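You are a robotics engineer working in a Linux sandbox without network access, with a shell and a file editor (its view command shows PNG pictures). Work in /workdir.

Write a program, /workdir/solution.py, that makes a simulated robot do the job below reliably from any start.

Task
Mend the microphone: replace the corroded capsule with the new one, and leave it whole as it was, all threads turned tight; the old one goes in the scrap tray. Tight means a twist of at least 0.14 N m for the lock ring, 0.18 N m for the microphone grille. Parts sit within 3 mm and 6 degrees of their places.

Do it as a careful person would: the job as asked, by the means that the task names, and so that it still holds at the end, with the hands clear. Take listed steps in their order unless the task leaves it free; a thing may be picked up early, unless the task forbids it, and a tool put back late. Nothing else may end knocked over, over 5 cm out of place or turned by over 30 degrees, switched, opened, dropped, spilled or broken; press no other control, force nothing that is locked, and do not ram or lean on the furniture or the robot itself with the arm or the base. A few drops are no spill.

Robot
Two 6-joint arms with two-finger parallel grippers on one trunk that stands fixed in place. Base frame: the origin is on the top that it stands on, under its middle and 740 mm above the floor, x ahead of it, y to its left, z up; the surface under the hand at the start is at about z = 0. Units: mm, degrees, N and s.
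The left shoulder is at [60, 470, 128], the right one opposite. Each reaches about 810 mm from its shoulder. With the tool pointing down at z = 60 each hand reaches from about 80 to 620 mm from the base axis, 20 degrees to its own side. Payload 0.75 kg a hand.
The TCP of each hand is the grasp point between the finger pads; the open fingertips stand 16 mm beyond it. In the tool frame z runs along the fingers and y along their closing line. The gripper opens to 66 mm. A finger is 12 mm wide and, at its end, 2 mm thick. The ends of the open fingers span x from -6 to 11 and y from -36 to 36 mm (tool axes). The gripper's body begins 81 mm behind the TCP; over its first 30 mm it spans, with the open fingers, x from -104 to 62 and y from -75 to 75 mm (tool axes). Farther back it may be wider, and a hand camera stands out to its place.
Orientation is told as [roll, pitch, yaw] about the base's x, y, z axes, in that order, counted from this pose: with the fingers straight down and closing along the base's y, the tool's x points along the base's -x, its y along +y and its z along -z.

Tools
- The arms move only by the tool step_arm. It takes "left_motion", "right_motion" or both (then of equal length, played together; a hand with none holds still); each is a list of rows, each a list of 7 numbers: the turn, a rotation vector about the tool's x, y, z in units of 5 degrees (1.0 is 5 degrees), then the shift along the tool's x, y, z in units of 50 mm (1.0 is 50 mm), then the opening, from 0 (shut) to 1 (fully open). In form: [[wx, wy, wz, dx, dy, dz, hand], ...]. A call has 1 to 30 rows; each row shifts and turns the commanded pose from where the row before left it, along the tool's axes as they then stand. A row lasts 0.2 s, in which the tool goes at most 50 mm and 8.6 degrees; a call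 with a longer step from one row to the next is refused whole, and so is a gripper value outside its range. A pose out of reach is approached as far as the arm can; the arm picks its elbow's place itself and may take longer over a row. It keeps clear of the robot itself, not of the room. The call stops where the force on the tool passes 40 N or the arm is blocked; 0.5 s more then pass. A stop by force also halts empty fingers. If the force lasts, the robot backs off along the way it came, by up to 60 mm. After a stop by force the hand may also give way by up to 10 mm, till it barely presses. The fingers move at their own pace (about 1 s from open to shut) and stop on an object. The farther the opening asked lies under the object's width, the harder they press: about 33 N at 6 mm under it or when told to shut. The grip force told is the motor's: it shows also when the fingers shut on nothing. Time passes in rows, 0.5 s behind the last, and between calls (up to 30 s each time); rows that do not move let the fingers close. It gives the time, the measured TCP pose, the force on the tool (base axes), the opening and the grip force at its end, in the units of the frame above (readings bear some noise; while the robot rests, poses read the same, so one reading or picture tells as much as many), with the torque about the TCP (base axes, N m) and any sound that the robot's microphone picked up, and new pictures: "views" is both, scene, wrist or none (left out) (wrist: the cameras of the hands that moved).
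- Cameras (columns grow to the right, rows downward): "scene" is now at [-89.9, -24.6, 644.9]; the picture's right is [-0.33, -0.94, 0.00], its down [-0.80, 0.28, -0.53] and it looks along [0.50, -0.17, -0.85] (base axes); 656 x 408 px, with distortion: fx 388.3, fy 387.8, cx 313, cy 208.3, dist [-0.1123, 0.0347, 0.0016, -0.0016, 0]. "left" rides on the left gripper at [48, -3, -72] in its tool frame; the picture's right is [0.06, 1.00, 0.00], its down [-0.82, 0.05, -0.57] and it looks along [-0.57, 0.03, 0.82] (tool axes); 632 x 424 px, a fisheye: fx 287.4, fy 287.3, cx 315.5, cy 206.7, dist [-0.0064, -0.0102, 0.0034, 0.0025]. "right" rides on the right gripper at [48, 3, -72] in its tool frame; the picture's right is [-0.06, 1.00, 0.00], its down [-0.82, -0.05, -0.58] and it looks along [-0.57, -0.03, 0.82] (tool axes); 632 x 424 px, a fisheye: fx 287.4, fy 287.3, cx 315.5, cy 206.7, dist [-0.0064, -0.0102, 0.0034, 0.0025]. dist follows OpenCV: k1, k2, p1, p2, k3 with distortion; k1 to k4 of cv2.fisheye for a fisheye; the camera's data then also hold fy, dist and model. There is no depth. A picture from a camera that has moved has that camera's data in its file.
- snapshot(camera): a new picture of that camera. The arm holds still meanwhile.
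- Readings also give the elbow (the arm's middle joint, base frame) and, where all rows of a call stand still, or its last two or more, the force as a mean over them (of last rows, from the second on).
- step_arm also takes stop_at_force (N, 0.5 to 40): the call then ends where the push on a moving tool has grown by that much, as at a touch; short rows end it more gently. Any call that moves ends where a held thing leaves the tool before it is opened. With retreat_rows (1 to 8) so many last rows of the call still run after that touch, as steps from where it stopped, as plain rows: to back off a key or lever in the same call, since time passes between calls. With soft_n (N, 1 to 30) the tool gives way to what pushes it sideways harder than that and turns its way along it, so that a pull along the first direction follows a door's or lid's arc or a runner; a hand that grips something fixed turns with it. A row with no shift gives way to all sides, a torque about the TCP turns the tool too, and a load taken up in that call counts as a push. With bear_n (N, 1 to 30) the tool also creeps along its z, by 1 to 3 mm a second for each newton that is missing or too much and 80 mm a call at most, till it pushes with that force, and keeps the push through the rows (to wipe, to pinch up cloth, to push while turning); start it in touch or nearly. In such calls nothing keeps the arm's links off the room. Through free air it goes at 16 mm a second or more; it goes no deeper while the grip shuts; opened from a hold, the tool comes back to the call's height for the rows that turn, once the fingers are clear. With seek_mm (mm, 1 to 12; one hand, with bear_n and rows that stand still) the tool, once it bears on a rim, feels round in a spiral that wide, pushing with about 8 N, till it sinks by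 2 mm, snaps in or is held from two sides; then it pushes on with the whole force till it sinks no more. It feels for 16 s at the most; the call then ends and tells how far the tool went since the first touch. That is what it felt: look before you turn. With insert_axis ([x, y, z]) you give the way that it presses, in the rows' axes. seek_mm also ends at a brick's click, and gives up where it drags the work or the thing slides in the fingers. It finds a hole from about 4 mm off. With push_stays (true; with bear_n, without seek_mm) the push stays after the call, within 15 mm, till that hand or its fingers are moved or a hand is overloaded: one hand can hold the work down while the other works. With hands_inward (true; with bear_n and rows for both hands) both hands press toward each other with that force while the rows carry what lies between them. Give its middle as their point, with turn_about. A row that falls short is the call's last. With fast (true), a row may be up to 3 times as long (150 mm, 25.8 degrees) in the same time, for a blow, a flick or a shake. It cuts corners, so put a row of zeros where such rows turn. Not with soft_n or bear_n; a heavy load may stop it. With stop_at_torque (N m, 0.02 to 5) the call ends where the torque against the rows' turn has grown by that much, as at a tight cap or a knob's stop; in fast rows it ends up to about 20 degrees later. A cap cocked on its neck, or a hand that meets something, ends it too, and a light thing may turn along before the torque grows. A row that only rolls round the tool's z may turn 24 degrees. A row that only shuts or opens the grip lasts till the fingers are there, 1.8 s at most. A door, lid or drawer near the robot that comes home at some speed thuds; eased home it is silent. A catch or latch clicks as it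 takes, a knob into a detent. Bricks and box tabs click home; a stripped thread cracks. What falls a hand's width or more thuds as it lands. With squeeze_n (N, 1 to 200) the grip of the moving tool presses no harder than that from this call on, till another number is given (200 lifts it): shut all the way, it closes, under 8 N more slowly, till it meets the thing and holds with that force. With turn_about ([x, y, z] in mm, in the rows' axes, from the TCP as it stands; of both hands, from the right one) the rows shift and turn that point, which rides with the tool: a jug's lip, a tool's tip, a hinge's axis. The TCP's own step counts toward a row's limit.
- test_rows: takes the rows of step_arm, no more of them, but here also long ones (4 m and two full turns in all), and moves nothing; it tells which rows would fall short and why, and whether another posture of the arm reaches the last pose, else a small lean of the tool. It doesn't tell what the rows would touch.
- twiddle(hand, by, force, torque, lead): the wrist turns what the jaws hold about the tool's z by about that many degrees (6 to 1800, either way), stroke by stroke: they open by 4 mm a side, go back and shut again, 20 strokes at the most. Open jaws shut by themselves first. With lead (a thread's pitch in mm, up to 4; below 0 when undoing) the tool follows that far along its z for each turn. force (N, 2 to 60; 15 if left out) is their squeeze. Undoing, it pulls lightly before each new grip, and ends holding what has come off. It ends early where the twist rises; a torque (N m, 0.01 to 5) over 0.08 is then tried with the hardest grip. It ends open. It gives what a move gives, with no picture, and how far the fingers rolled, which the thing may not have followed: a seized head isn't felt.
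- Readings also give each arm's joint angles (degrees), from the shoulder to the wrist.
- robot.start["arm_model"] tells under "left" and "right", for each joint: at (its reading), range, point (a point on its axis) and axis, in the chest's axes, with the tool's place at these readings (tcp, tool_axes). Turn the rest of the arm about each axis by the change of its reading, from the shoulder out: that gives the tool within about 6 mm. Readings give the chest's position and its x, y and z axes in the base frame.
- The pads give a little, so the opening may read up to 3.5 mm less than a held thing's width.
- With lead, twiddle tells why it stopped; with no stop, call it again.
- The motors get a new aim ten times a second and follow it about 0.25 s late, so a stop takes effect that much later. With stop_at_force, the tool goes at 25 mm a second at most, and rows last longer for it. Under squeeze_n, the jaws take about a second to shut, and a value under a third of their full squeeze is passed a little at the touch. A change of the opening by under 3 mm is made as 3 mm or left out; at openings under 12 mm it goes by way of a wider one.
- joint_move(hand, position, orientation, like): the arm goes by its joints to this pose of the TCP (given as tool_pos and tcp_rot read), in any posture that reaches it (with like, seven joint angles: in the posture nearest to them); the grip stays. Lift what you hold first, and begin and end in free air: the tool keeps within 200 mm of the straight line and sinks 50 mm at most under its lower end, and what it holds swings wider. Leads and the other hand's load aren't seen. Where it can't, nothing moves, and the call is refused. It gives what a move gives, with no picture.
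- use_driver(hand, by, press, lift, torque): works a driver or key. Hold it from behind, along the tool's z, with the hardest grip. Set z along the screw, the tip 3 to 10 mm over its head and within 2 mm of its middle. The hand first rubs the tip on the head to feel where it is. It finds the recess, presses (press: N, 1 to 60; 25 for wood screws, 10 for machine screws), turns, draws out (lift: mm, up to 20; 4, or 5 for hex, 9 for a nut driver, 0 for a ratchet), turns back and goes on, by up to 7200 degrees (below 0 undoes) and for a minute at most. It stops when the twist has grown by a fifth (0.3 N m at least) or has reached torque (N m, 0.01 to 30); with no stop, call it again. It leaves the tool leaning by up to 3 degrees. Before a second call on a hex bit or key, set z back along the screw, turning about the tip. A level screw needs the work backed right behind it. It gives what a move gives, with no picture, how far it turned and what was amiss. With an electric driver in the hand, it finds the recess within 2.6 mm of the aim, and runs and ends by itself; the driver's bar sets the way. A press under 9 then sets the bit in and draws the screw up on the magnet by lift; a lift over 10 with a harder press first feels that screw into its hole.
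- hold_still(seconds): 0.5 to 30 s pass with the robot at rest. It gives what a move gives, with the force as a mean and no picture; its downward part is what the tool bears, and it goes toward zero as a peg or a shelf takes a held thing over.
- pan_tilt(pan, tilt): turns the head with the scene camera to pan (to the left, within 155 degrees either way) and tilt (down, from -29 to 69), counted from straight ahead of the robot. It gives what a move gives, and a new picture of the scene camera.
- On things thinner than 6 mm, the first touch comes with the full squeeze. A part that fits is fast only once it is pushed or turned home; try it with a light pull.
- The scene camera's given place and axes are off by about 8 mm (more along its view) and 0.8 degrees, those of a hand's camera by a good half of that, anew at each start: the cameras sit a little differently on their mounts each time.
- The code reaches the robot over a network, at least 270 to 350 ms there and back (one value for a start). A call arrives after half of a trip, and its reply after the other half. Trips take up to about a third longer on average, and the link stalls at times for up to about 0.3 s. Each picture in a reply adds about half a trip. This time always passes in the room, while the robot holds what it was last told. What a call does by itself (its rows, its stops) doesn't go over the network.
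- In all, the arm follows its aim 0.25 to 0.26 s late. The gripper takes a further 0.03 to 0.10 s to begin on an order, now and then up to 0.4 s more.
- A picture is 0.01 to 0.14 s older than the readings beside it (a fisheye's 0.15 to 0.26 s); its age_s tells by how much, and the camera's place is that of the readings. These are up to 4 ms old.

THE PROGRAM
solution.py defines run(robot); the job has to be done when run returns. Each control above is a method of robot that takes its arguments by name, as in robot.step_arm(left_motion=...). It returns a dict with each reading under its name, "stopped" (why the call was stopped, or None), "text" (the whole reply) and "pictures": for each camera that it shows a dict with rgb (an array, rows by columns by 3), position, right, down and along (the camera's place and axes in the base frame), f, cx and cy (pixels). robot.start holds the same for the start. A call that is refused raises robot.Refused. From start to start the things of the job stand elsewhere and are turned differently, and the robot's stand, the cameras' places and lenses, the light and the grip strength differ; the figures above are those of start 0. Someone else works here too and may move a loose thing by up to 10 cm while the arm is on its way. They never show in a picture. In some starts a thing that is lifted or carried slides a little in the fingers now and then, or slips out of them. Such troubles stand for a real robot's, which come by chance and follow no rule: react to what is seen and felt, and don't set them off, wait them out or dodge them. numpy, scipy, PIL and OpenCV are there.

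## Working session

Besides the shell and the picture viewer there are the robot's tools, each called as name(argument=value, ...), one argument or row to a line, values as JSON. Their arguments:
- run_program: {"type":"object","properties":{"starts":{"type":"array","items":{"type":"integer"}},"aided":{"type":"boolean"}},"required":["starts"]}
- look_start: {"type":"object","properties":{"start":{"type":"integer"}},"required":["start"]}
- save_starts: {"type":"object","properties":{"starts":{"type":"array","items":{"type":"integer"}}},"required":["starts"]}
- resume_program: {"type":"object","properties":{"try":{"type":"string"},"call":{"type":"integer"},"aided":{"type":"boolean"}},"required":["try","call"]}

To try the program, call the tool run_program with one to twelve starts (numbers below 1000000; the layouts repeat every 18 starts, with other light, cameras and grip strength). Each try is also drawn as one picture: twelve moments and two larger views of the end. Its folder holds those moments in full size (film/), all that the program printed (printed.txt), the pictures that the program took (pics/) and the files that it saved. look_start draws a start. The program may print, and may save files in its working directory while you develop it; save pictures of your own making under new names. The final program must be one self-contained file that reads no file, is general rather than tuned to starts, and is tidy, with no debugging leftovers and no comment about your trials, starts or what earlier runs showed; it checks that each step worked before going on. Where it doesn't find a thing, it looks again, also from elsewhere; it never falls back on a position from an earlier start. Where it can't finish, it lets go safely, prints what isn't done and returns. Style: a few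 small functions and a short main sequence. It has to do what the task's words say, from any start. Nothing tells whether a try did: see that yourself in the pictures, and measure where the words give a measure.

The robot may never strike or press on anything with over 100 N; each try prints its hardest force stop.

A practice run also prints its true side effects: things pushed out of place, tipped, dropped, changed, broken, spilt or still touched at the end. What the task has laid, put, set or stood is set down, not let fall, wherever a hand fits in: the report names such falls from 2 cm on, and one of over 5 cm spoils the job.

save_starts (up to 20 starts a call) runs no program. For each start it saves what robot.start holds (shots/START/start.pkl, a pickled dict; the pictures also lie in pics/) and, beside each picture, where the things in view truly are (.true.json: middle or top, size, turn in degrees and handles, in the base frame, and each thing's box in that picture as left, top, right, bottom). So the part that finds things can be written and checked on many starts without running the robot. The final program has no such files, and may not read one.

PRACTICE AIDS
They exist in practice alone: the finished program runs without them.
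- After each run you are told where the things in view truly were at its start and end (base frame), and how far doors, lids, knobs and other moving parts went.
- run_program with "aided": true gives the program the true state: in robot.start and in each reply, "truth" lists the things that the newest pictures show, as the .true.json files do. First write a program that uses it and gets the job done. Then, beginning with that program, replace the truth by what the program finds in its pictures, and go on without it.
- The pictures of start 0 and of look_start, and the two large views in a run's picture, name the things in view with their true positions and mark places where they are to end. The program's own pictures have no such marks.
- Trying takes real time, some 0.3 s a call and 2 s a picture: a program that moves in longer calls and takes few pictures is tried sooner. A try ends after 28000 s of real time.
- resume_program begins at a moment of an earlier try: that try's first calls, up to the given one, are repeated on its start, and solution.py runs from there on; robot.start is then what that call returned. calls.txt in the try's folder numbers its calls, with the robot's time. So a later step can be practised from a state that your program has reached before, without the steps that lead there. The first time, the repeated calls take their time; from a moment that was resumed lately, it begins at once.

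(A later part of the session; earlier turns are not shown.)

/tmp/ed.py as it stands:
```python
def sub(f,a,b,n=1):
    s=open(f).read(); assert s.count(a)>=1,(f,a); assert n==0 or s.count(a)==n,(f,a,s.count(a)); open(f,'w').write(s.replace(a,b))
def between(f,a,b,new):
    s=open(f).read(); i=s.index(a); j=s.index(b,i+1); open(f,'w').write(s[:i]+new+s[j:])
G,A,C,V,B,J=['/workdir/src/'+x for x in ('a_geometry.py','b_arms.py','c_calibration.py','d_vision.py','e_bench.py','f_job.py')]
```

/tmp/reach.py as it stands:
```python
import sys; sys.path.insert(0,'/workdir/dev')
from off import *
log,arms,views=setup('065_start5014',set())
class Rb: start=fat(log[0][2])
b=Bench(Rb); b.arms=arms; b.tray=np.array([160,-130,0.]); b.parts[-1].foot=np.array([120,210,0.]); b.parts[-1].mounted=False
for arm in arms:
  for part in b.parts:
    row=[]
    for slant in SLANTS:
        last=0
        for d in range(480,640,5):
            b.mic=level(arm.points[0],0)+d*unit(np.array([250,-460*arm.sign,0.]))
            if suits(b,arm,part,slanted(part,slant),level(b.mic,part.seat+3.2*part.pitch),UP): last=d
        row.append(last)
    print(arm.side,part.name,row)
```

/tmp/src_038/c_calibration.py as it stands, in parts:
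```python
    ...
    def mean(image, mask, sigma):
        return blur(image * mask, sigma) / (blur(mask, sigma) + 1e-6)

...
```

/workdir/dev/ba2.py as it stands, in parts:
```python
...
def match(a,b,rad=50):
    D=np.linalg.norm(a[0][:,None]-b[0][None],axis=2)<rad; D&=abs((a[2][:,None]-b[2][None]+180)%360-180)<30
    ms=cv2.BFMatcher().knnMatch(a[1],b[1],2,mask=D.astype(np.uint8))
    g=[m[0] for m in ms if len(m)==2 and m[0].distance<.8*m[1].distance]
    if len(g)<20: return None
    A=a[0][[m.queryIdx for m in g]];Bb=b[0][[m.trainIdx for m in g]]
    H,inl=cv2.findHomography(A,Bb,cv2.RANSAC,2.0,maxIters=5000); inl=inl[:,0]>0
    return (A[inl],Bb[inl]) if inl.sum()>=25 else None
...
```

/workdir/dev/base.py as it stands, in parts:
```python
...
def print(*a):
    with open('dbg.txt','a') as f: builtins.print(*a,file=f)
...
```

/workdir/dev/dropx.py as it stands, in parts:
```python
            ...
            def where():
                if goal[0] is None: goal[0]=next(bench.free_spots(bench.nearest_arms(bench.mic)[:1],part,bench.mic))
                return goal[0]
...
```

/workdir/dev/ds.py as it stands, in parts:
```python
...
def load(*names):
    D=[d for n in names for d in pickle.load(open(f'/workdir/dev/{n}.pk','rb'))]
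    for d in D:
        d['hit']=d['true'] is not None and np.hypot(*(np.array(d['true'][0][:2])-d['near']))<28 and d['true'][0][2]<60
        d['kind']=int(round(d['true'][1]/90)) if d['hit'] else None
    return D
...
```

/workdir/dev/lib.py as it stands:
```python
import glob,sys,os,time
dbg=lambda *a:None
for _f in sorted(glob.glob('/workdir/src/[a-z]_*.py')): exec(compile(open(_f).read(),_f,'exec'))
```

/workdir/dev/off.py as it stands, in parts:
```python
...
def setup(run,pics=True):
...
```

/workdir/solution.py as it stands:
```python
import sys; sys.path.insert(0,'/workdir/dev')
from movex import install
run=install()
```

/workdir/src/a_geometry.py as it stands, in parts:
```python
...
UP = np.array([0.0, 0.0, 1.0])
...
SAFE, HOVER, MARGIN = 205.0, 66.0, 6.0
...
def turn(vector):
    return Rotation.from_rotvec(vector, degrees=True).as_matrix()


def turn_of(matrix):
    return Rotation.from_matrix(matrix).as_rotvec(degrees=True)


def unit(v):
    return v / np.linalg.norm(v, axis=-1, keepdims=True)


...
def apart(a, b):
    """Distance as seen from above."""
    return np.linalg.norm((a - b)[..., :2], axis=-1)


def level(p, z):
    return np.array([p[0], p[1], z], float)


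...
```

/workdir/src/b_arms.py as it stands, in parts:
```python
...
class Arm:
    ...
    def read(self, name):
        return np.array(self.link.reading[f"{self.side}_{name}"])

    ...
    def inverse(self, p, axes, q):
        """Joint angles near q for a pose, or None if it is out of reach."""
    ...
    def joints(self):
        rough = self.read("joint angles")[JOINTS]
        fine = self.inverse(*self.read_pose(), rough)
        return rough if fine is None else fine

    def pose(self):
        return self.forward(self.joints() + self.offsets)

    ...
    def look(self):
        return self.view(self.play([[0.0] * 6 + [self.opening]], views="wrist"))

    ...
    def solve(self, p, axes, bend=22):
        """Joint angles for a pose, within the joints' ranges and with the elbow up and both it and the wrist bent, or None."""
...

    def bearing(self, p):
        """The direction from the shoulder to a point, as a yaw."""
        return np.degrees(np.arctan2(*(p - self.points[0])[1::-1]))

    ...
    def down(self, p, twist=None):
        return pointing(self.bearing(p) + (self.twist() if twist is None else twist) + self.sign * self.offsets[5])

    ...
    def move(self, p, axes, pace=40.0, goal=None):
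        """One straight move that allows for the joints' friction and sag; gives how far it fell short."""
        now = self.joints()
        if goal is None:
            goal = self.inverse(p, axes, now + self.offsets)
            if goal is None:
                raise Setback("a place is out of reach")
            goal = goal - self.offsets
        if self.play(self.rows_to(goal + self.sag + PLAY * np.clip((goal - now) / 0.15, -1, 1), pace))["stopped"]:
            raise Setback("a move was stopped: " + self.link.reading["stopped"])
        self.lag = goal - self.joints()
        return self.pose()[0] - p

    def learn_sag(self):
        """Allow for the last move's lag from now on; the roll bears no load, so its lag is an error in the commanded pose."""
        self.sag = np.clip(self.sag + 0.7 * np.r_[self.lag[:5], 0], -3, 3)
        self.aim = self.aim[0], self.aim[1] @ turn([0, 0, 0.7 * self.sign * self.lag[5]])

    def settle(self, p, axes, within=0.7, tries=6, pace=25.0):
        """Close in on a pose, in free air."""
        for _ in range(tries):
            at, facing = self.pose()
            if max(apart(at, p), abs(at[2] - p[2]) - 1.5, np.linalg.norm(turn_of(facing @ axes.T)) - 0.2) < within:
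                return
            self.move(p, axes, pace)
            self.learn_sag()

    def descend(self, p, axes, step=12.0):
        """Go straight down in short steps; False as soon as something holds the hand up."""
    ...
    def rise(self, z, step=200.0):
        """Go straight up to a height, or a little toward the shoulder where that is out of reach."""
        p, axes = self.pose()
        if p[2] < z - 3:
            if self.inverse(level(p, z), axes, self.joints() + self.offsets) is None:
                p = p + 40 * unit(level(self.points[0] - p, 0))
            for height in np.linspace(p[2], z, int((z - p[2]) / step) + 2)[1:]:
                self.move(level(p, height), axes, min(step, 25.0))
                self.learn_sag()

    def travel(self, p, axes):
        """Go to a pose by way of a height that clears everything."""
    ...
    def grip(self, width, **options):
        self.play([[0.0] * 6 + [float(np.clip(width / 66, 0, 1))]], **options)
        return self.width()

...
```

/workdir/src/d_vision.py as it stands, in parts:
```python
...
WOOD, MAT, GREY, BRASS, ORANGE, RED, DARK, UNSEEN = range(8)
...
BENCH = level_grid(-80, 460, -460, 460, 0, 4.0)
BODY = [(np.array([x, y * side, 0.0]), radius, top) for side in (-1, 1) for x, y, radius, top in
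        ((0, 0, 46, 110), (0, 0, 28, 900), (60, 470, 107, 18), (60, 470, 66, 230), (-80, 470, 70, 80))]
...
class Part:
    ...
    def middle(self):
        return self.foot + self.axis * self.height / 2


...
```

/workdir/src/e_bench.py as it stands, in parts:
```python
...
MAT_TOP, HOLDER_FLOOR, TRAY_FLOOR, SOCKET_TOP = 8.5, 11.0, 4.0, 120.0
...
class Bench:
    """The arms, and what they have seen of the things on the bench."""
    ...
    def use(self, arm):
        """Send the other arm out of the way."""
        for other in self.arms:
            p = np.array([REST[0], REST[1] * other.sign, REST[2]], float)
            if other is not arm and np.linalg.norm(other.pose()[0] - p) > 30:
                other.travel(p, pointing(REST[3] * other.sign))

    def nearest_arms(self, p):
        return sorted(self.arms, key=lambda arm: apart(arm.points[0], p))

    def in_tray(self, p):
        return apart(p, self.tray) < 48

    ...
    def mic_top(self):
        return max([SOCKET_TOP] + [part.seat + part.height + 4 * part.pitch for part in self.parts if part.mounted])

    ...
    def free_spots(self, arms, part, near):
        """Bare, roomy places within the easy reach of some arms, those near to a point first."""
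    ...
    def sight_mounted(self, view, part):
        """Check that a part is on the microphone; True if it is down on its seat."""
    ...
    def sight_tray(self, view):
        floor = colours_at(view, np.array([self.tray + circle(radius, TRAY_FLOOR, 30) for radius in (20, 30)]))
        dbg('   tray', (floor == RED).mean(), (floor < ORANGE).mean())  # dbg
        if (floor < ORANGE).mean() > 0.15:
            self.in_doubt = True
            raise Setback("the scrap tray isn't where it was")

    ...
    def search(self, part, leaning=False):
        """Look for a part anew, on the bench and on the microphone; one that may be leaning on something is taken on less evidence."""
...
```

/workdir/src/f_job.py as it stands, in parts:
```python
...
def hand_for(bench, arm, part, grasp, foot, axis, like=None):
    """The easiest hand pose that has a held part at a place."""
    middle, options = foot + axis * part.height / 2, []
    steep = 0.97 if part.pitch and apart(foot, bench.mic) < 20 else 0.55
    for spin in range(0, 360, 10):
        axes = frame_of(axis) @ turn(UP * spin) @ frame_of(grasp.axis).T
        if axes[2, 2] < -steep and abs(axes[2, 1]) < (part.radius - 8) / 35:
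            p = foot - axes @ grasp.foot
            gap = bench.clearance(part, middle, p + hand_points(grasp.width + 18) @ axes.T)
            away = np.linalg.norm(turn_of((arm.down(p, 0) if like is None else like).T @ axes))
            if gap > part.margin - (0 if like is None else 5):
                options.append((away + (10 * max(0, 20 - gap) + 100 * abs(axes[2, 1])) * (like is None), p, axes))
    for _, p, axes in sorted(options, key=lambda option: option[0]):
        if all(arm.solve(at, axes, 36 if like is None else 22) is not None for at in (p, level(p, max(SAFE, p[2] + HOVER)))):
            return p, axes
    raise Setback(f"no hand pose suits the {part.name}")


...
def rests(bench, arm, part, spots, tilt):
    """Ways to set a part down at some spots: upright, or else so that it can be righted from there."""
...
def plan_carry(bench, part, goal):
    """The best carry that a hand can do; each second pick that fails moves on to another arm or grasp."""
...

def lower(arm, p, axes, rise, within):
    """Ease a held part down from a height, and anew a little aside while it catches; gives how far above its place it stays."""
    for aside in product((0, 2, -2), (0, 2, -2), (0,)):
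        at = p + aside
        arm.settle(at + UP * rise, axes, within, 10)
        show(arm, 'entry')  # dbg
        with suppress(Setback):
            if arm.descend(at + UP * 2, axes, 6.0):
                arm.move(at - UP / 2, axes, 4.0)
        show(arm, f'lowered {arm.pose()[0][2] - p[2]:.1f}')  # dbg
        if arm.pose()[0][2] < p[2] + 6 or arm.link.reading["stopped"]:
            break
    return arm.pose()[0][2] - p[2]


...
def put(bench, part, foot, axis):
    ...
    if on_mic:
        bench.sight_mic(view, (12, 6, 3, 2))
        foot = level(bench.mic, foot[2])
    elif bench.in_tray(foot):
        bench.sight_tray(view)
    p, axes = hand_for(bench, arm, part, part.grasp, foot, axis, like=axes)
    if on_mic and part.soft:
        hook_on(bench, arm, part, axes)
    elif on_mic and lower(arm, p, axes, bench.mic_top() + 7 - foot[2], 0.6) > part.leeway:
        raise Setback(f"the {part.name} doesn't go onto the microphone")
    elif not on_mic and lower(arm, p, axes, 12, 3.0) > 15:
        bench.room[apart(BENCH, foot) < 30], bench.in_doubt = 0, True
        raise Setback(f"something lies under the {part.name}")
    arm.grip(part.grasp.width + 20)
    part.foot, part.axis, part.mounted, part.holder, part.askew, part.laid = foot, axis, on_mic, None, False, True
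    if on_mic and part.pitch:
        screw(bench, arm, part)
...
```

```bash
cd /workdir; cat > /tmp/reach2.py <<'E'
import sys; sys.path.insert(0,'/workdir/dev')
from off import *
log,arms,views=setup('065_start5014',set())
arm=arms[1]; print(arm.limits.tolist(), arm.offsets.round(1))
for z in (135,150,170,190,205,217):
    row=[]
    for bend in (36,28,22,14,8):
        last=0
        for d in range(480,660,2):
            p=level(arm.points[0],z)+d*unit(np.array([250,-460*arm.sign,0.]))
            if arm.solve(p,arm.down(p,0),bend) is not None: last=d
        row.append(last)
    print(z,row)
for d in (500,520,540,560):
    for z in (135,205):
        p=level(arm.points[0],z)+d*unit(np.array([250,-460*arm.sign,0.])); q=arm.solve(p,arm.down(p,0),0); print(d,z,None if q is None else q.round(0))
E
python /tmp/reach2.py; grep -n "SAFE\|HOVER\|solve(" src/*.py | cut -c1-170
```

```text
[[-175.0, 175.0], [-104.0, 70.0], [2.0, 178.0], [-175.0, 175.0], [-105.0, 126.0], [-175.0, 175.0]] [-0.6  0.  -0.1  1.6 -2.3  4.7]
135 [552, 560, 564, 568, 568]
150 [546, 554, 558, 562, 562]
170 [536, 546, 550, 554, 554]
190 [528, 536, 542, 544, 546]
205 [520, 528, 534, 538, 538]
217 [514, 522, 528, 532, 532]
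500 135 [62. 30. 65. -2. 88. -0.]
500 205 [ 62.  31.  50.  -2. 102.  -0.]
520 135 [62. 35. 56. -2. 91. -0.]
520 205 [ 62.  37.  38.  -2. 107.  -0.]
540 135 [62. 41. 46. -2. 96. -0.]
540 205 None
560 135 [ 62.  49.  31.  -2. 103.  -0.]
560 205 None
src/a_geometry.py:15:SAFE, HOVER, MARGIN = 205.0, 66.0, 6.0
src/b_arms.py:51:            step = np.linalg.solve(slopes.T @ slopes + 1e-4 * np.eye(6), slopes.T @ miss)
src/b_arms.py:86:    def solve(self, p, axes, bend=22):
src/b_arms.py:173:        over = level(p, max(p[2], SAFE))
src/b_arms.py:174:        goal = self.solve(over, axes)
src/b_arms.py:178:            self.rise(SAFE)
src/c_calibration.py:79:        along = np.linalg.solve(np.c_[lines[0][:2], -lines[1][:2]], lines[1][2:] - lines[0][2:])[0]
src/e_bench.py:37:        goals = [arm.solve(np.array([x, y * arm.sign, z], float), pointing(yaw * arm.sign, lean, sway * arm.sign)) for arm in self.arms]
src/e_bench.py:177:        for z, back in ((125, 0), (125, 70), (SAFE, 0), (SAFE, 110)):
src/e_bench.py:180:                if self.clearance(part, near, p + hand_points(66) @ axes.T) > 15 and arm.solve(level(p, SAFE), axes, 36) is not None:
src/e_bench.py:204:            arm.rise(SAFE)
src/e_bench.py:224:            arm.travel(level(self.mic, part.seat + part.hold + HOVER), arm.down(self.mic, 0))
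src/f_job.py:49:        if all(arm.solve(at, axes, 36 if like is None else 22) is not None for at in (p, level(p, max(SAFE, p[2] + HOVER)))):
src/f_job.py:106:    return p + UP * HOVER - level(axes[:, 2], 0) * (p[2] + HOVER) * at_mic
src/f_job.py:213:        arm.travel(p + UP * HOVER, axes)
src/f_job.py:223:        arm.rise(p[2] + HOVER)
src/f_job.py:234:    arm.travel(p + UP * HOVER, axes)
src/f_job.py:243:    arm.rise(p[2] + HOVER, 14.0)
src/f_job.py:272:    arm.rise(p[2] + HOVER)
src/f_job.py:375:            arm.rise(SAFE, 14.0)
src/f_job.py:437:            arm.rise(SAFE)
```

```bash
cd /workdir; python - <<'E'
import json,glob,numpy as np,os
for s in range(18):
    T={}
    for f in glob.glob(f'/workdir/shots/{s}/**/*.true.json',recursive=True):
        j=json.load(open(f)); j=j if isinstance(j,list) else j.get('things',j)
        for t in j:
            if 'centre' in t: T[t['name']]=np.array(t['centre'])
    g=lambda k:next((v for n,v in T.items() if k in n),np.zeros(3))
    m=g('desk microphone'); pl=g('short lead board')
    print(s,'stand',(pl[:2]-[540,360]).round(),'mic',m[:2].round(),'d',round(min(np.hypot(m[0]-60,m[1]-y) for y in (470,-470))),'new',g('new capsule').round(),'tray',g('scrap')[:2].round())
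E
head -12 dev/cover.py | cut -c1-200; head -5 dev/fake.py | cut -c1-200
```

```text
0 stand [-50.   0.] mic [275.  -6.] d 511 new [ 91. 113.  18.] tray [ 227. -196.]
1 stand [ 0. 50.] mic [215.  49.] d 449 new [139. 216.  18.] tray [ 245. -137.]
2 stand [-540. -360.] mic [176.  15.] d 470 new [225. 170.  29.] tray [ 229. -184.]
3 stand [-50.  50.] mic [151.  39.] d 441 new [ 90. 269.  13.] tray [ 178. -137.]
4 stand [  0. -50.] mic [218. -63.] d 437 new [123. 104.  12.] tray [ 223. -235.]
5 stand [-540. -360.] mic [171.  -5.] d 478 new [135. 172.  18.] tray [ 278. -196.]
6 stand [0. 0.] mic [300. -15.] d 514 new [109. 209.  12.] tray [ 190. -184.]
7 stand [ 0. 50.] mic [174.  61.] d 425 new [155. 221.  18.] tray [0. 0.]
8 stand [-540. -360.] mic [288.  -8.] d 515 new [132.  38.  18.] tray [ 270. -186.]
9 stand [-50. -50.] mic [152. -82.] d 399 new [117.  33.  18.] tray [ 141. -234.]
10 stand [-50.  50.] mic [311.  53.] d 487 new [113. 211.  18.] tray [ 161. -126.]
11 stand [0. 0.] mic [209.   9.] d 484 new [195. 172.  29.] tray [ 242. -187.]
12 stand [0. 0.] mic [180.   2.] d 483 new [141. 154.  12.] tray [ 266. -177.]
13 stand [-50.   0.] mic [183. -13.] d 473 new [ 77. 159.  18.] tray [ 182. -187.]
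14 stand [-540. -360.] mic [188. -26.] d 462 new [225. 170.  29.] tray [ 212. -186.]
15 stand [-540. -360.] mic [197. -15.] d 475 new [159. 154.  18.] tray [ 278. -184.]
16 stand [-50.  50.] mic [247.  35.] d 473 new [102. 155.  18.] tray [ 228. -154.]
17 stand [-540. -360.] mic [198.  -3.] d 487 new [176. 147.  27.] tray [ 223. -185.]
from stuck import *
import time
def solver(low):
    def solve(self,p,axes,bend=22):
        bearing=self.bearing(p); twist=wrapped(np.degrees(np.arctan2(-axes[0,1],axes[1,1]))-bearing)
        q=self.inverse(p,axes,np.array([-self.sign*bearing,10,65,0,105,self.sign*twist]))
        if q is not None:
            q=wrapped(q-self.offsets)
            if (q>self.limits[:,0]+[6,6,bend,6,105+low,3]).all() and (q<self.limits[:,1]-3).all(): return q
    return solve
def chain(b,part,goal):
    for k in range(5):
# planning check without a robot: random rest poses
from off import *
import lib
lib.dbg=lambda *a:None
rng=np.random.default_rng(0); tot={}
```

```bash
cd /workdir; python - <<'E'
exec(open('/tmp/ed.py').read())
sub(A,'''    def bearing(self, p):''','''    def eased(self, p, axes):
        """Tool axes leant away from the shoulder by as little as brings a place within reach."""
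        hinge = np.cross(unit(level(p - self.points[0], 0)), UP)
        return next((leant for lean in range(16) if self.solve(p, leant := turn(hinge * lean) @ axes) is not None), axes)

    def bearing(self, p):''')
sub(A,'goal = self.inverse(p, axes, now + self.offsets)\n','goal = self.inverse(p, self.eased(p, axes), now + self.offsets)\n')
sub(A,'''        """Close in on a pose, in free air."""
''','''        """Close in on a pose, in free air."""
        axes = self.eased(p, axes)
''')
sub(A,'''        """Go straight up to a height, or a little toward the shoulder where that is out of reach."""
        p, axes = self.pose()
        if p[2] < z - 3:
            if self.inverse(level(p, z), axes, self.joints() + self.offsets) is None:
                p = p + 40 * unit(level(self.points[0] - p, 0))
''','''        """Go straight up to a height."""
        p, axes = self.pose()
        if p[2] < z - 3:
''')
sub(A,'goal = self.solve(over, axes)\n','goal = self.solve(over, self.eased(over, axes))\n')
sub(J,'''    steep = 0.97 if part.pitch and apart(foot, bench.mic) < 20 else 0.55
''','''    threading = part.pitch and apart(foot, bench.mic) < 20
''')
sub(J,'if axes[2, 2] < -steep and','if axes[2, 2] < (-0.97 if threading else -0.55) and')
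sub(J,'''        if all(arm.solve(at, axes, 36 if like is None else 22) is not None for at in (p, level(p, max(SAFE, p[2] + HOVER)))):
''','''        heights = [p[2]] if threading or like is not None else [p[2], max(SAFE, p[2] + HOVER)]
        if all(arm.solve(level(p, z), axes, 32 if threading and like is None else 36 if like is None else 22) is not None for z in heights):
''')
sub(J,'32 if threading and like is None else 36 if like is None else 22','36 if like is None else 22')
sub(B,'(floor < ORANGE).mean() > 0.15','(floor < ORANGE).mean() > 0.08')
E
python /tmp/reach.py; cat >> /tmp/reach2.py <<'E'
print('eased')
for d in (520,540,552,560):
    r=[]
    for z in (135,170,196,205,217):
        p=level(arm.points[0],z)+d*unit(np.array([250,-460*arm.sign,0.])); a=arm.down(p,0); e=arm.eased(p,a); r.append((round(np.linalg.norm(turn_of(e@a.T))), arm.solve(p,e) is not None))
    print(d,r)
E
python /tmp/reach2.py | tail -5
cat > dev/farx.py <<'E'
import sys; sys.path.insert(0,'/workdir/dev')
import live
from live import *
_start=Bench.start
def install(ds):
    def start(b):
        _start(b)
        r=np.random.default_rng(int(b.link.robot.start['pictures']['left']['rgb'].sum())); d=r.uniform(*ds)
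        arm=b.nearest_arms(b.mic)[0]; g=b.parts[0]; y=-arm.sign*-r.uniform(1,10)
        to=np.array([60+np.sqrt(d*d-(470-abs(y))**2),y,0]); dbg('INJECT far',d,to)
        b.use(arm); p=level(b.mic,134); arm.opening=1.0; arm.travel(p+UP*HOVER,arm.down(p,0)); b.sight_mounted(arm.look(),g)
        p=level(b.mic,134); arm.settle(p+UP*56,arm.down(p,0),2.0); arm.descend(p,arm.down(p,0),16.); arm.settle(p,arm.down(p,0)); arm.grip(0,squeeze_n=30)
        ax=arm.down(p,0); arm.move(p+UP*14,ax,4.); arm.move(level(to,148),ax,6.); arm.learn_sag(); arm.move(level(to,133),ax,3.); arm.grip(66); arm.rise(SAFE,14.)
        b.use(None); _start(b); dbg('INJECT now',b.mic,apart(b.mic,b.nearest_arms(b.mic)[0].points[0]))
    Bench.start=start
    return live.run
E
printf "import sys; sys.path.insert(0,'/workdir/dev')\nfrom farx import install\nrun=install((528,552))\n" > solution.py; python -c "import solution"
```

```text
left grille [550, 0, 0, 0]
left foam sock [510, 570, 630, 635]
left lock ring [550, 0, 0, 0]
left old capsule [515, 570, 635, 635]
left new capsule [515, 570, 635, 635]
right grille [550, 0, 0, 0]
right foam sock [510, 570, 630, 635]
right lock ring [550, 0, 0, 0]
right old capsule [515, 570, 635, 635]
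right new capsule [515, 570, 635, 635]
eased
520 [(0, True), (0, True), (0, True), (0, True), (0, True)]
540 [(0, True), (0, True), (1, True), (2, True), (4, True)]
552 [(0, True), (1, True), (4, True), (5, True), (7, True)]
560 [(0, True), (3, True), (6, True), (8, True), (9, True)]
```

run_program(
  starts=[5028,5024,5018,5030],
  aided=true,
)

```text
start 5028: the program ran to its end; ended at 1121 s after 652 calls; force stops 0; side effects: none; picture: runs/066_start5028/film.png
truly, at the start (base frame, mm): desk microphone middle [300.0, -15.0, 60.0], turned -76.0 degrees; new capsule middle [109.0, 209.0, 12.0], turned 49.0 degrees; microphone grille middle [300.0, -15.0, 134.0], turned -76.0 degrees; scrap tray top [190.0, -184.0, 4.0], turned -91.0 degrees; microphone board middle [262.0, 203.0, 11.0], turned -97.0 degrees; scrap tray middle [190.0, -184.0, 15.0], turned -91.0 degrees; blue plug middle [449.0, 296.0, 15.0], turned 49.0 degrees; microphone leaflet middle [582.0, -2.0, 133.0], turned -85.0 degrees; blue plug middle [487.0, 296.0, 15.0], turned 42.0 degrees; red plug middle [521.0, 296.0, 15.0], turned 42.0 degrees; teal t-shirt middle [522.0, -352.0, 44.0], its own corners (two of the hem, then the upper outer ends) [[428.0, -360.0, 4.0], [532.0, -334.0, 2.0], [441.0, -481.0, 12.0], [453.0, -293.0, 1.0]], the middle of its top edge [632.0, -384.0, 4.0], 12% lying open; red plug middle [559.0, 296.0, 15.0], turned 76.0 degrees; blue patch lead middle [468.0, 393.0, 11.0]; orange plug middle [593.0, 296.0, 15.0], turned 54.0 degrees; short lead board middle [540.0, 360.0, 5.0], turned -90.0 degrees; red patch lead middle [540.0, 392.0, 11.0]
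truly, at the end (base frame, mm): desk microphone middle [335.0, -12.0, 60.0], turned -60.0 degrees; microphone grille middle [335.0, -12.0, 134.0], turned -23.0 degrees; corroded capsule middle [191.0, -178.0, 22.0], turned -55.0 degrees; scrap tray top [190.0, -184.0, 4.0], turned -91.0 degrees; microphone board middle [262.0, 203.0, 11.0], turned -97.0 degrees; scrap tray middle [190.0, -184.0, 15.0], turned -91.0 degrees; blue plug middle [449.0, 296.0, 15.0], turned 49.0 degrees; blue patch lead middle [468.0, 393.0, 11.0]; blue plug middle [487.0, 296.0, 15.0], turned 42.0 degrees; teal t-shirt middle [522.0, -352.0, 44.0], its own corners (two of the hem, then the upper outer ends) [[428.0, -360.0, 4.0], [532.0, -334.0, 2.0], [441.0, -481.0, 12.0], [453.0, -293.0, 1.0]], the middle of its top edge [632.0, -384.0, 4.0], 12% lying open; red plug middle [521.0, 296.0, 15.0], turned 42.0 degrees; red patch lead middle [540.0, 392.0, 11.0]; short lead board middle [540.0, 360.0, 5.0], turned -90.0 degrees; red plug middle [559.0, 296.0, 15.0], turned 76.0 degrees; orange plug middle [593.0, 296.0, 15.0], turned 54.0 degrees
The lock ring takes a twist of 0.44 N m.
The grille takes a twist of 0.39 N m.
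Done: the new capsule is in, both threads are tight and the old capsule is in the scrap tray.

start 5024: the program ran to its end; ended at 933 s after 514 calls; force stops 0; side effects: none; picture: runs/066_start5024/film.png
truly, at the start (base frame, mm): desk microphone middle [176.0, 15.0, 60.0], turned -108.0 degrees; new capsule middle [225.0, 170.0, 29.0], turned -90.0 degrees; microphone grille middle [176.0, 15.0, 134.0], turned -108.0 degrees; scrap tray top [229.0, -184.0, 4.0], turned -71.0 degrees; scrap tray middle [229.0, -184.0, 15.0], turned -71.0 degrees; microphone board middle [285.0, 220.0, 11.0], turned -90.0 degrees; microphone leaflet middle [571.0, -28.0, 133.0], turned -95.0 degrees; teal t-shirt middle [522.0, -352.0, 44.0], its own corners (two of the hem, then the upper outer ends) [[428.0, -360.0, 4.0], [532.0, -333.0, 2.0], [441.0, -481.0, 12.0], [453.0, -293.0, 1.0]], the middle of its top edge [632.0, -384.0, 4.0], 12% lying open; blue plug middle [449.0, 296.0, 15.0], turned 49.0 degrees; blue plug middle [487.0, 296.0, 15.0], turned 42.0 degrees; red plug middle [521.0, 296.0, 15.0], turned 42.0 degrees; blue patch lead middle [468.0, 393.0, 11.0]; red plug middle [559.0, 296.0, 15.0], turned 76.0 degrees
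truly, at the end (base frame, mm): desk microphone middle [321.0, 3.0, 60.0], turned -111.0 degrees; microphone grille middle [321.0, 3.0, 134.0], turned -50.0 degrees; corroded capsule middle [225.0, -182.0, 22.0], turned -109.0 degrees; scrap tray top [229.0, -184.0, 4.0], turned -71.0 degrees; microphone board middle [284.0, 224.0, 11.0], turned -91.0 degrees; scrap tray middle [229.0, -184.0, 15.0], turned -71.0 degrees; blue plug middle [449.0, 296.0, 15.0], turned 49.0 degrees; blue patch lead middle [468.0, 393.0, 11.0]; blue plug middle [487.0, 296.0, 15.0], turned 42.0 degrees; teal t-shirt middle [522.0, -352.0, 44.0], its own corners (two of the hem, then the upper outer ends) [[428.0, -360.0, 4.0], [532.0, -333.0, 2.0], [441.0, -481.0, 12.0], [453.0, -293.0, 1.0]], the middle of its top edge [632.0, -384.0, 4.0], 12% lying open; red plug middle [521.0, 296.0, 15.0], turned 42.0 degrees; red patch lead middle [540.0, 392.0, 11.0]; short lead board middle [540.0, 360.0, 5.0], turned -90.0 degrees; red plug middle [559.0, 296.0, 15.0], turned 76.0 degrees; orange plug middle [593.0, 296.0, 15.0], turned 54.0 degrees
The lock ring takes a twist of 0.42 N m.
The grille takes a twist of 0.50 N m.
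Done: the new capsule is in, both threads are tight and the old capsule is in the scrap tray.

start 5018: the program ran to its end; ended at 1009 s after 544 calls; force stops 0; side effects: none; picture: runs/066_start5018/film.png
truly, at the start (base frame, mm): desk microphone middle [188.0, -26.0, 60.0], turned -63.0 degrees; new capsule middle [225.0, 170.0, 29.0], turned -90.0 degrees; microphone grille middle [188.0, -26.0, 134.0], turned -63.0 degrees; scrap tray top [212.0, -186.0, 4.0], turned -94.0 degrees; scrap tray middle [212.0, -186.0, 15.0], turned -94.0 degrees; microphone board middle [285.0, 220.0, 11.0], turned -90.0 degrees; microphone leaflet middle [559.0, -6.0, 133.0], turned -85.0 degrees; teal t-shirt middle [522.0, -352.0, 44.0], its own corners (two of the hem, then the upper outer ends) [[428.0, -360.0, 4.0], [532.0, -334.0, 2.0], [441.0, -481.0, 12.0], [453.0, -293.0, 1.0]], the middle of its top edge [632.0, -384.0, 4.0], 12% lying open; blue plug middle [449.0, 296.0, 15.0], turned 49.0 degrees; blue plug middle [487.0, 296.0, 15.0], turned 42.0 degrees; red plug middle [521.0, 296.0, 15.0], turned 42.0 degrees; red plug middle [559.0, 296.0, 15.0], turned 76.0 degrees
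truly, at the end (base frame, mm): desk microphone middle [289.0, -6.0, 60.0], turned -68.0 degrees; microphone grille middle [289.0, -6.0, 134.0], turned 162.0 degrees; corroded capsule middle [214.0, -182.0, 22.0], turned -59.0 degrees; scrap tray top [212.0, -186.0, 4.0], turned -94.0 degrees; microphone board middle [284.0, 221.0, 11.0], turned -90.0 degrees; scrap tray middle [212.0, -186.0, 15.0], turned -94.0 degrees; blue plug middle [449.0, 296.0, 15.0], turned 49.0 degrees; blue patch lead middle [468.0, 393.0, 11.0]; blue plug middle [487.0, 296.0, 15.0], turned 42.0 degrees; teal t-shirt middle [522.0, -352.0, 44.0], its own corners (two of the hem, then the upper outer ends) [[428.0, -360.0, 4.0], [532.0, -334.0, 2.0], [441.0, -481.0, 12.0], [453.0, -293.0, 1.0]], the middle of its top edge [632.0, -384.0, 4.0], 12% lying open; red plug middle [521.0, 296.0, 15.0], turned 42.0 degrees; red patch lead middle [540.0, 392.0, 11.0]; short lead board middle [540.0, 360.0, 5.0], turned -90.0 degrees; red plug middle [559.0, 296.0, 15.0], turned 76.0 degrees; orange plug middle [593.0, 296.0, 15.0], turned 54.0 degrees
The lock ring takes a twist of 0.53 N m.
Setback: the grille isn't where it was
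The grille takes a twist of 0.44 N m.
Done: the new capsule is in, both threads are tight and the old capsule is in the scrap tray.

start 5030: the program ran to its end; ended at 1057 s after 610 calls; force stops 0; side effects: none; picture: runs/066_start5030/film.png
truly, at the start (base frame, mm): desk microphone middle [288.0, -8.0, 60.0], turned -115.0 degrees; new capsule middle [132.0, 38.0, 18.0], turned -101.0 degrees; microphone grille middle [288.0, -8.0, 134.0], turned -115.0 degrees; scrap tray top [270.0, -186.0, 4.0], turned -76.0 degrees; scrap tray middle [270.0, -186.0, 15.0], turned -76.0 degrees; microphone board middle [277.0, 235.0, 11.0], turned -83.0 degrees; microphone leaflet middle [532.0, -31.0, 133.0], turned -96.0 degrees; teal t-shirt middle [522.0, -352.0, 44.0], its own corners (two of the hem, then the upper outer ends) [[428.0, -360.0, 4.0], [532.0, -334.0, 2.0], [441.0, -481.0, 12.0], [453.0, -293.0, 1.0]], the middle of its top edge [632.0, -384.0, 4.0], 12% lying open; blue plug middle [449.0, 296.0, 15.0], turned 49.0 degrees; blue plug middle [487.0, 296.0, 15.0], turned 42.0 degrees; red plug middle [521.0, 296.0, 15.0], turned 42.0 degrees; red plug middle [559.0, 296.0, 15.0], turned 76.0 degrees; blue patch lead middle [468.0, 393.0, 11.0]
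truly, at the end (base frame, mm): desk microphone middle [349.0, -12.0, 60.0], turned -121.0 degrees; microphone grille middle [349.0, -12.0, 134.0], turned -45.0 degrees; corroded capsule middle [274.0, -180.0, 22.0], turned -122.0 degrees; scrap tray top [270.0, -185.0, 4.0], turned -76.0 degrees; microphone board middle [277.0, 235.0, 11.0], turned -83.0 degrees; scrap tray middle [270.0, -185.0, 15.0], turned -76.0 degrees; blue plug middle [449.0, 296.0, 15.0], turned 49.0 degrees; blue patch lead middle [468.0, 393.0, 11.0]; blue plug middle [487.0, 296.0, 15.0], turned 42.0 degrees; teal t-shirt middle [522.0, -352.0, 44.0], its own corners (two of the hem, then the upper outer ends) [[428.0, -360.0, 4.0], [532.0, -334.0, 2.0], [441.0, -481.0, 12.0], [453.0, -293.0, 1.0]], the middle of its top edge [632.0, -384.0, 4.0], 12% lying open; red plug middle [521.0, 296.0, 15.0], turned 42.0 degrees; red patch lead middle [540.0, 392.0, 11.0]; short lead board middle [540.0, 360.0, 5.0], turned -90.0 degrees; red plug middle [559.0, 296.0, 15.0], turned 76.0 degrees; orange plug middle [593.0, 296.0, 15.0], turned 54.0 degrees
Setback: the fingers missed the new capsule
The lock ring takes a twist of 0.43 N m.
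The grille takes a twist of 0.38 N m.
Done: the new capsule is in, both threads are tight and the old capsule is in the scrap tray.
```

```bash
cd /workdir; for s in 5028 5024 5018 5030; do echo == $s; grep "INJECT\|SETBACK \|CARRY" runs/066_start$s/dbg.txt | grep -v "\] setback" | sed 's/\[0. 0. 1.\]//g; s/  */ /g' | cut -c1-90 | tr '\n' ';' | sed 's/CARRY//g' | cut -c1-1100; echo; grep "lowered" runs/066_start$s/dbg.txt | awk '{printf "%s ",$3}'; echo; done
```

```text
== 5028
INJECT far 539.335182382103 [335.46 -6.31 0. ];INJECT now [332. -4. 0.] 539.3507671265519; grille right 0 [332. -4. 100.] -> [188. -36. 0.] ; foam sock right -15 [325.09 -3.99 126. ] -> [ 300. -248. 0.] ; lock ring right 0 [325.23 -3.77 111.5 ] -> [ 300. -148. 0.] ; old capsule right -15 [325.55 -3.97 109. ] -> [ 188. -180. 4.] ; new capsule left 45 [ 92.67 219.84 10.82] [ 0.76 -0.65 0. ] -> [ 92. 144. 0.] ; new capsule left -15 [ 95.42 142.38 -0.69] -> [325.16 -3.36 109. ] ; lock ring right 0 [ 300.35 -148.26 0. ] -> [325.39 -3.94 114.7 ] ; foam sock right -15 [ 302.43 -244.62 0. ] -> [325.86 -4.63 126. ] ; grille right 0 [188.49 -34.38 0. ] -> [325.35 -5.03 104.8 ] ;

1.3 0.0 -0.1 1.5 -0.5 -0.4 -1.0 7.3 27.1 7.4 25.8 9.3 8.3 8.1 28.5 7.8 
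== 5024
INJECT far 542.2071573619027 [341.8 6.78 0. ];INJECT now [324. 0. 0.] 539.0695687942327; grille left 0 [324. 0. 100.] -> [180. 32. 0.] ; foam sock left -15 [321.56 0.89 126. ] -> [300. 208. 8.5] ; lock ring left 0 [322.27 1.47 111.5 ] -> [124. 116. 0.] ; old capsule right -15 [321.81 0.82 109. ] -> [ 224. -184. 4.] ; new capsule left -15 [224.59 168.26 11.27] -> [322.08 1.25 109. ] ; lock ring left 0 [123.14 116.15 0. ] -> [322.41 1.2 114.7 ] ; foam sock left -15 [301.95 206.37 8.5 ] -> [322.82 1.29 126. ] ; grille left 0 [180.89 31.86 0. ] -> [322.61 1.2 104.8 ] ;

0.0 -0.9 1.2 -0.4 0.8 -0.5 -1.0 
== 5018
INJECT far 528.34077838302 [304.34 -1.55 0. ];INJECT now [296. 0. 0.] 525.7452234685543; grille right 0 [296. 0. 100.] -> [160. -56. 0.] ; foam sock right -15 [293.24 -1.63 126. ] -> [ 96. -136. 0.] ; lock ring right 0 [293.07 -1.08 111.5 ] -> [ 92. -220. 0.] ; old capsule right -15 [293.29 -1.63 109. ] -> [ 220. -184. 4.] ; new capsule left -15 [232.98 169.3 10.67] -> [293.37 -0.8 109. ] ; lock ring right 0 [ 90.66 -219.75 0. ] -> [293.57 -0.48 114.7 ] ; foam sock right -15 [ 94.54 -136.4 0. ] -> [295.79 -7.46 126. ] ; grille right 0 [160.54 -54.34 0. ] -> [296.01 -7.38 104.8 ] ;SETBACK the grille isn't where it was; grille right 0 [226.46 -96.79 -0.55] -> [296. -8. 104.8] ;

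1.7 0.6 -0.8 1.0 0.4 0.0 -1.8 
== 5030
INJECT far 549.9325167792272 [351.75 -3.83 0. ];INJECT now [352. -4. 0.] 549.8741765167737; grille right 0 [352. -4. 100.] -> [216. -60. 0.] ; foam sock right -15 [349.64 -5.38 126. ] -> [ 152. -136. 0.] ; lock ring right 0 [349.39 -3.63 111.5 ] -> [ 152. -220. 0.] ; old capsule right -15 [348.95 -5.41 109. ] -> [ 276. -180. 4.] ; new capsule left -15 [134.2 38.58 1.23] -> [348.44 -3.62 109. ] ;SETBACK the fingers missed the new capsule; new capsule right end [121.43 -17.72 12.58] [-0.16 -0.99 0. ] -> [ 80.37 -151.42 13.; new capsule right 45 [ 95.38 -145.65 13. ] [ 0.29 -0.96 0. ] -> [ 88. -168. 0.] ; new capsule right -15 [ 88.21 -167.89 2.37] -> [348. -4. 109.] ; lock ring right 0 [ 152.18 -221.42 0. ] -> [348.06 -3.44 114.7 ] ; foam sock right -15 [ 151.07 -135.87 0. ] -> [350.55 -8.69 126. ] ; grille right 0 [214.4 -58.71 0. ] -> [350.37 -8.82 104.8 ] ;

-0.4 -0.5 -0.2 0.6 -0.7 1.1 -0.3 0.8 -1.7 
```

```bash
cd /workdir; awk '/CARRY grille/{n++} n==2' runs/066_start5028/dbg.txt | sed 's/N\[[^ ]* //; s/R\[[^ ]* //; s/O\[[^ ]*//' | cut -c1-150 | head -34
```

```text
CARRY grille right 0 [188.49 -34.38   0.  ] [0. 0. 1.] -> [325.35  -5.03 104.8 ] [0. 0. 1.]
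      [438] 486_right M[328,-4,60]-68 G[191,-34,34]4 
   part grille score 1.11 flipped 0.43 [188.8  -34.47   0.  ] [0. 0. 1.] moved [ 0.31 -0.09]
[444] closed on grille t=812 r p=[188.9 -34.4  32.3] tw=3 F=[ 0.4  3.4 10. ] Tz=0.04 w=49.6 g=19.4  
      [447] 495_right M[328,-4,60]-68 G[329,-4,201]-15/6 
   in hand grille 0.0 shift [0. 0. 0.] pitch 0.0 ('true-tcp', array([ 2.05,  1.53, -7.82]), 6)
   mic [325.75  -4.5 ] moved [0.4  0.53] 0.7
[455] entry t=827 r p=[325.7  -4.6 195.7] tw=-4 F=[ 7.7 14.   3.2] Tz=-0.01 w=49.6 g=19.5  
[466] lowered 7.3 t=840 r p=[325.9  -4.5 144.4] tw=-4 F=[-4.3 -6.9  9.1] Tz=0.01 w=49.6 g=19.1  
[469] entry t=844 r p=[325.9  -2.7 194. ] tw=-4 F=[3.9 7.4 0.5] Tz=-0.03 w=49.6 g=18.7  
[476] lowered 27.1 t=853 r p=[326.3  -1.1 164.3] tw=-4 F=[ 1.6  3.8 11.1] Tz=0.0 w=49.8 g=19.2  
[478] entry t=855 r p=[325.7  -6.1 195.4] tw=-4 F=[-2.7 -3.3 -0.4] Tz=-0.02 w=49.6 g=18.4  
[489] lowered 7.4 t=868 r p=[324.5  -6.6 144.5] tw=-4 F=[-2.7 -3.4 14.5] Tz=-0.05 w=49.6 g=19.7  
[494] entry t=874 r p=[327.8  -4.9 194.2] tw=-4 F=[ 7.9 13.7  3.3] Tz=0.01 w=49.6 g=18.9  
[501] lowered 25.8 t=882 r p=[328.2  -2.3 163. ] tw=-4 F=[3.2 4.8 9.5] Tz=-0.04 w=49.6 g=19.6  
[504] entry t=885 r p=[328.3  -2.4 192.7] tw=-4 F=[ 7.9 13.4  3.5] Tz=0.02 w=49.6 g=18.7  
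[513] lowered 9.3 t=896 r p=[326.7  -3.6 146.4] tw=-4 F=[-1.  -0.9 11.7] Tz=0.01 w=49.6 g=18.9  
[517] entry t=901 r p=[327.8  -6.6 193.2] tw=-4 F=[-3.4 -4.7 -3.5] Tz=-0.02 w=49.6 g=18.7  
[527] lowered 8.3 t=913 r p=[328.1  -6.  145.4] tw=-4 F=[ 1.8  3.7 11.3] Tz=0.02 w=49.6 g=19.3  
[529] entry t=916 r p=[323.9  -4.3 194.7] tw=-5 F=[1.7 4.6 2.4] Tz=0.01 w=49.6 g=18.8  
[539] lowered 8.1 t=927 r p=[325.9  -5.3 145.3] tw=-4 F=[ 3.8  4.7 11.5] Tz=0.08 w=49.6 g=18.9  
[549] entry t=939 r p=[324.1  -2.  188.4] tw=-4 F=[-0.4 -1.7 -2.8] Tz=-0.03 w=49.6 g=19.1  
[555] lowered 28.5 t=946 r p=[323.3  -2.5 165.6] tw=-5 F=[ 1.   3.9 14.7] Tz=-0.08 w=49.6 g=19.3  
[557] entry t=948 r p=[323.5  -6.3 195.9] tw=-4 F=[4.5 4.8 3.7] Tz=0.04 w=49.6 g=18.9  
[568] lowered 7.8 t=962 r p=[325.1  -7.2 144.9] tw=-4 F=[-4.4 -7.9  5.7] Tz=-0.03 w=49.6 g=19.5  
      [573] 625_right M[335,-11,60]-59 G[335,-11,137]-4 
   mic [332.12 -13.15] moved [ 6.37 -8.65] 0.71
[577] closed on grille t=974 r p=[332.2 -13.2 139.9] tw=145 F=[ 2.2  2.5 -0.3] Tz=0.01 w=51.8 g=4.0  
[579] wound 307 t=982 r p=[332.7 -16.4 139.7] tw=-162 F=[-2.7 -4.6 -1.1] Tz=0.07 w=49.9 g=6.4  
      [582] 634_right M[335,-12,60]-59 G[335,-12,136]67 
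   mic [332.75 -13.71] moved [ 0.63 -0.56] 0.7
[583] closed on grille t=991 r p=[331.9 -13.9 139.2] tw=138 F=[1.  1.4 1.1] Tz=0.0 w=49.9 g=6.6  
[585] wound 606 t=998 r p=[333.  -13.7 138.6] tw=-161 F=[ 2.6  5.1 -0.1] Tz=0.06 w=49.9 g=7.0  
      [588] 640_right M[335,-12,60]-60 G[335,-12,136]127 
```

```bash
cd /workdir; python - <<'E'
import glob,re
n={}
for f in sorted(glob.glob('/workdir/runs/0[4-6]*/dbg.txt')):
    cur=None
    def flush():
        if cur and cur['low']:
            n[cur['part']]=n.get(cur['part'],0)+1
            if max(cur['low'])>3: print(f.split('/')[3],cur['part'],cur.get('z'),cur.get('sh'),cur['low'])
    for l in open(f):
        if l.startswith('CARRY'):
            flush()
            m=re.match(r'CARRY (grille|lock ring|new capsule) (\w+) (\S+).*-> \[\s*(\S+)\s+(\S+)\s+(\S+)\s*\]',l)
            cur=dict(part=m[1],low=[]) if m and float(m[6])>90 else None
        elif cur and 'true-tcp' in l and 'z' not in cur:
            m=re.search(r'shift \[(.*?)\].*array\(\[(.*?)\]\), (\d+)',l)
            if m: cur['z']=(float(m[2].split(',')[2]),int(m[3])); cur['sh']=m[1].split()[2]
        elif cur and 'lowered' in l: cur['low'].append(float(l.split()[2]))
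    flush()
print(n)
E
```

```text
045_start2003 lock ring (-10.36, 1) 1.08 [17.8, 17.8, -0.9]
045_start2003 grille (1.28, 0) -1.56 [3.2]
045_start2004 new capsule (-17.8, 0) 0.68 [10.7, 10.8, -0.1]
045_start2004 lock ring (-12.54, 1) -0.64 [5.8]
045_start2007 lock ring (-10.11, 0) 0.48 [17.0, 16.9, 3.2]
050_start2011 new capsule (-32.99, 2) 94.32 [19.0, 7.5, 7.0, 5.9]
050_start2015 lock ring (-9.79, 1) 1.29 [4.7]
056_start3000 new capsule (-18.59, 0) -0.79 [10.0, 9.3, 1.8]
056_start3006 lock ring (-9.89, 1) 0.3 [4.6]
056_start3009 new capsule (-19.5, 0) 2.92 [11.5, 1.8]
058_start3006 lock ring (-11.8, 1) 0.48 [4.0]
059_start3015 new capsule (-27.75, 1) 11.98 [11.0, 8.8, 8.5, 8.4, 7.7, 18.0, 7.2, 7.3, 17.1]
059_start3020 new capsule (-31.79, 1) -25.08 [9.5, 8.9, 7.1, 6.9, 6.4, 4.0]
059_start3022 lock ring (-13.92, 1) 0.15 [4.4]
063_start4013 new capsule (-17.76, 1) 0. [10.3, 7.7, -0.2]
063_start4017 lock ring (-19.46, 3) 0. [8.0, 31.7, 27.2, 27.6, 27.0, 27.0, 27.2, 26.6, 26.8]
065_start5013 lock ring (-11.72, 0) 0.47 [3.4]
065_start5015 new capsule (-21.82, 0) 0. [4.4]
065_start5015 lock ring (-9.19, 0) -0.82 [4.9]
066_start5028 grille (-7.82, 6) 0. [7.3, 27.1, 7.4, 25.8, 9.3, 8.3, 8.1, 28.5, 7.8]
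{'new capsule': 65, 'lock ring': 61, 'grille': 59}
```

```bash
cd /workdir; python - <<'E'
exec(open('/tmp/ed.py').read())
sub(J,'def lower(arm, p, axes, rise, within):','def lower(arm, p, axes, rise, within, slack=6):')
sub(J,'if arm.pose()[0][2] < p[2] + 6 or','if arm.pose()[0][2] < p[2] + slack or')
sub(J,'bench.mic_top() + 7 - foot[2], 0.6) > part.leeway','bench.mic_top() + 7 - foot[2], 0.6, min(part.leeway, 13)) > part.leeway')
E
cat > dev/layx.py <<'E'
# planning check on random layouts
import sys; sys.path.insert(0,'/workdir/dev')
from off import *
import lib; lib.dbg=lambda *a:None
log,arms,views=setup('065_start5014',set())
class Rb: start=fat(log[0][2])
rng=np.random.default_rng(int(sys.argv[1])); U=rng.uniform
def box(c,hx,hy):
    d=abs(BENCH[...,:2]-c)-[hx,hy]; return np.linalg.norm(np.maximum(d,0),axis=-1)+np.minimum(d.max(-1),0)
def chain(b,part,goal,there):
    steps=[]
    for k in range(12):
        if there(): return steps
        try: arm,g,foot,axis=plan_carry(b,part,goal())
        except Setback as e: steps.append('X'); continue
        steps.append(arm.side[0]+('e' if abs(g.axis[1])>.5 else str(round(np.degrees(np.arctan2(g.axis[0],-g.axis[2]))))))
        part.foot,part.axis,part.mounted,part.laid,part.misses,part.margin=foot,axis,apart(foot,b.mic)<20,True,0,MARGIN
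    return steps+['FAIL']
for n in range(int(sys.argv[2])):
    while True:
        s=np.array([rng.choice([0,-50]),rng.choice([-50,0,50]),0.])
        mic=s+[U(165,365),U(-40,25),0]; tray=s+[U(180,295),U(-200,-172),0]; cap=s+[U(100,240),U(25,235),0]
        if min(apart(mic,a.points[0]) for a in arms)<545 and apart(mic,tray)>145 and apart(mic,cap)>105 and apart(cap,0*cap)>95: break
    b=Bench(Rb); b.arms=arms; b.mic,b.tray=mic,tray
    board=box((s+[285,220,0])[:2],92,78); 
    room=np.min([abs(board)-6,apart(BENCH,mic)-64,box(tray[:2],52,52),apart(BENCH,cap)-15,apart(BENCH,s+[225,170,0])-16,box((s+[540,360,0])[:2],112,88),box((s+[530,-370,0])[:2],110,110),BENCH[...,0]+60-s[0],460-BENCH[...,0]]+[apart(BENCH,at)-r for at,r,_ in BODY],axis=0)
    b.room,b.floor=np.maximum(room,0),np.where(board<0,MAT_TOP,0.)
    G_,F_,R_,O_,N_=b.parts
    for p in b.parts: p.foot=level(mic,p.seat)
    fl=b.floor.flat[apart(BENCH,cap).argmin()]; lying=rng.random()<.6; a=U(0,7)
    ax=np.array([np.cos(a),np.sin(a),0]) if lying else UP
    N_.rests(level(cap,fl+12)-ax*18 if lying else level(cap,fl),ax)
    out=[]
    for p in (G_,F_,R_): out.append(chain(b,p,lambda:next(b.free_spots(b.nearest_arms(mic)[:1],p,mic)),lambda:not p.mounted)); out[-1].append('r%d'%b.room.flat[apart(BENCH,p.foot).argmin()])
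    out.append(chain(b,O_,lambda:level(tray,4),lambda:not O_.mounted and b.in_tray(O_.middle())))
    for p in (N_,R_,F_,G_): out.append(chain(b,p,lambda:level(mic,p.seat+3.2*p.pitch),lambda:p.mounted))
    flat=sum(out,[]); tight=min(int(x[1:]) for o in out[:3] for x in o[-1:])
    if 'X' in flat or len(flat)>13 or tight<32 or 'FAIL' in flat: print('mic',mic[:2].round(),'tray',tray[:2].round(),'cap',cap[:2].round(),'ly' if lying else 'up',round(np.degrees(a)),'|'.join(' '.join(o) for o in out),flush=True)
    else: print('.',end='',flush=True)
E
(timeout 500 python dev/layx.py 1 60 > /tmp/l1.txt 2>&1 &) ; timeout 500 python dev/layx.py 2 60 > /tmp/l2.txt 2>&1; sleep 15; cat /tmp/l1.txt /tmp/l2.txt | cut -c1-220 | head -30
```

```text
..................................................................................mic [202. -25.] tray [ 138. -195.] cap [100.  43.] ly 18 r0 r82|r0 r66|r0 r70|r0|X X X l-45 l0|r0|r0|r0
.mic [353. -50.] tray [ 198. -243.] cap [122.  13.] ly 330 r0 r77|r0 r82|r0 r87|r0|X l-75 l45 r-15|r0|r0|r0
...................................
```

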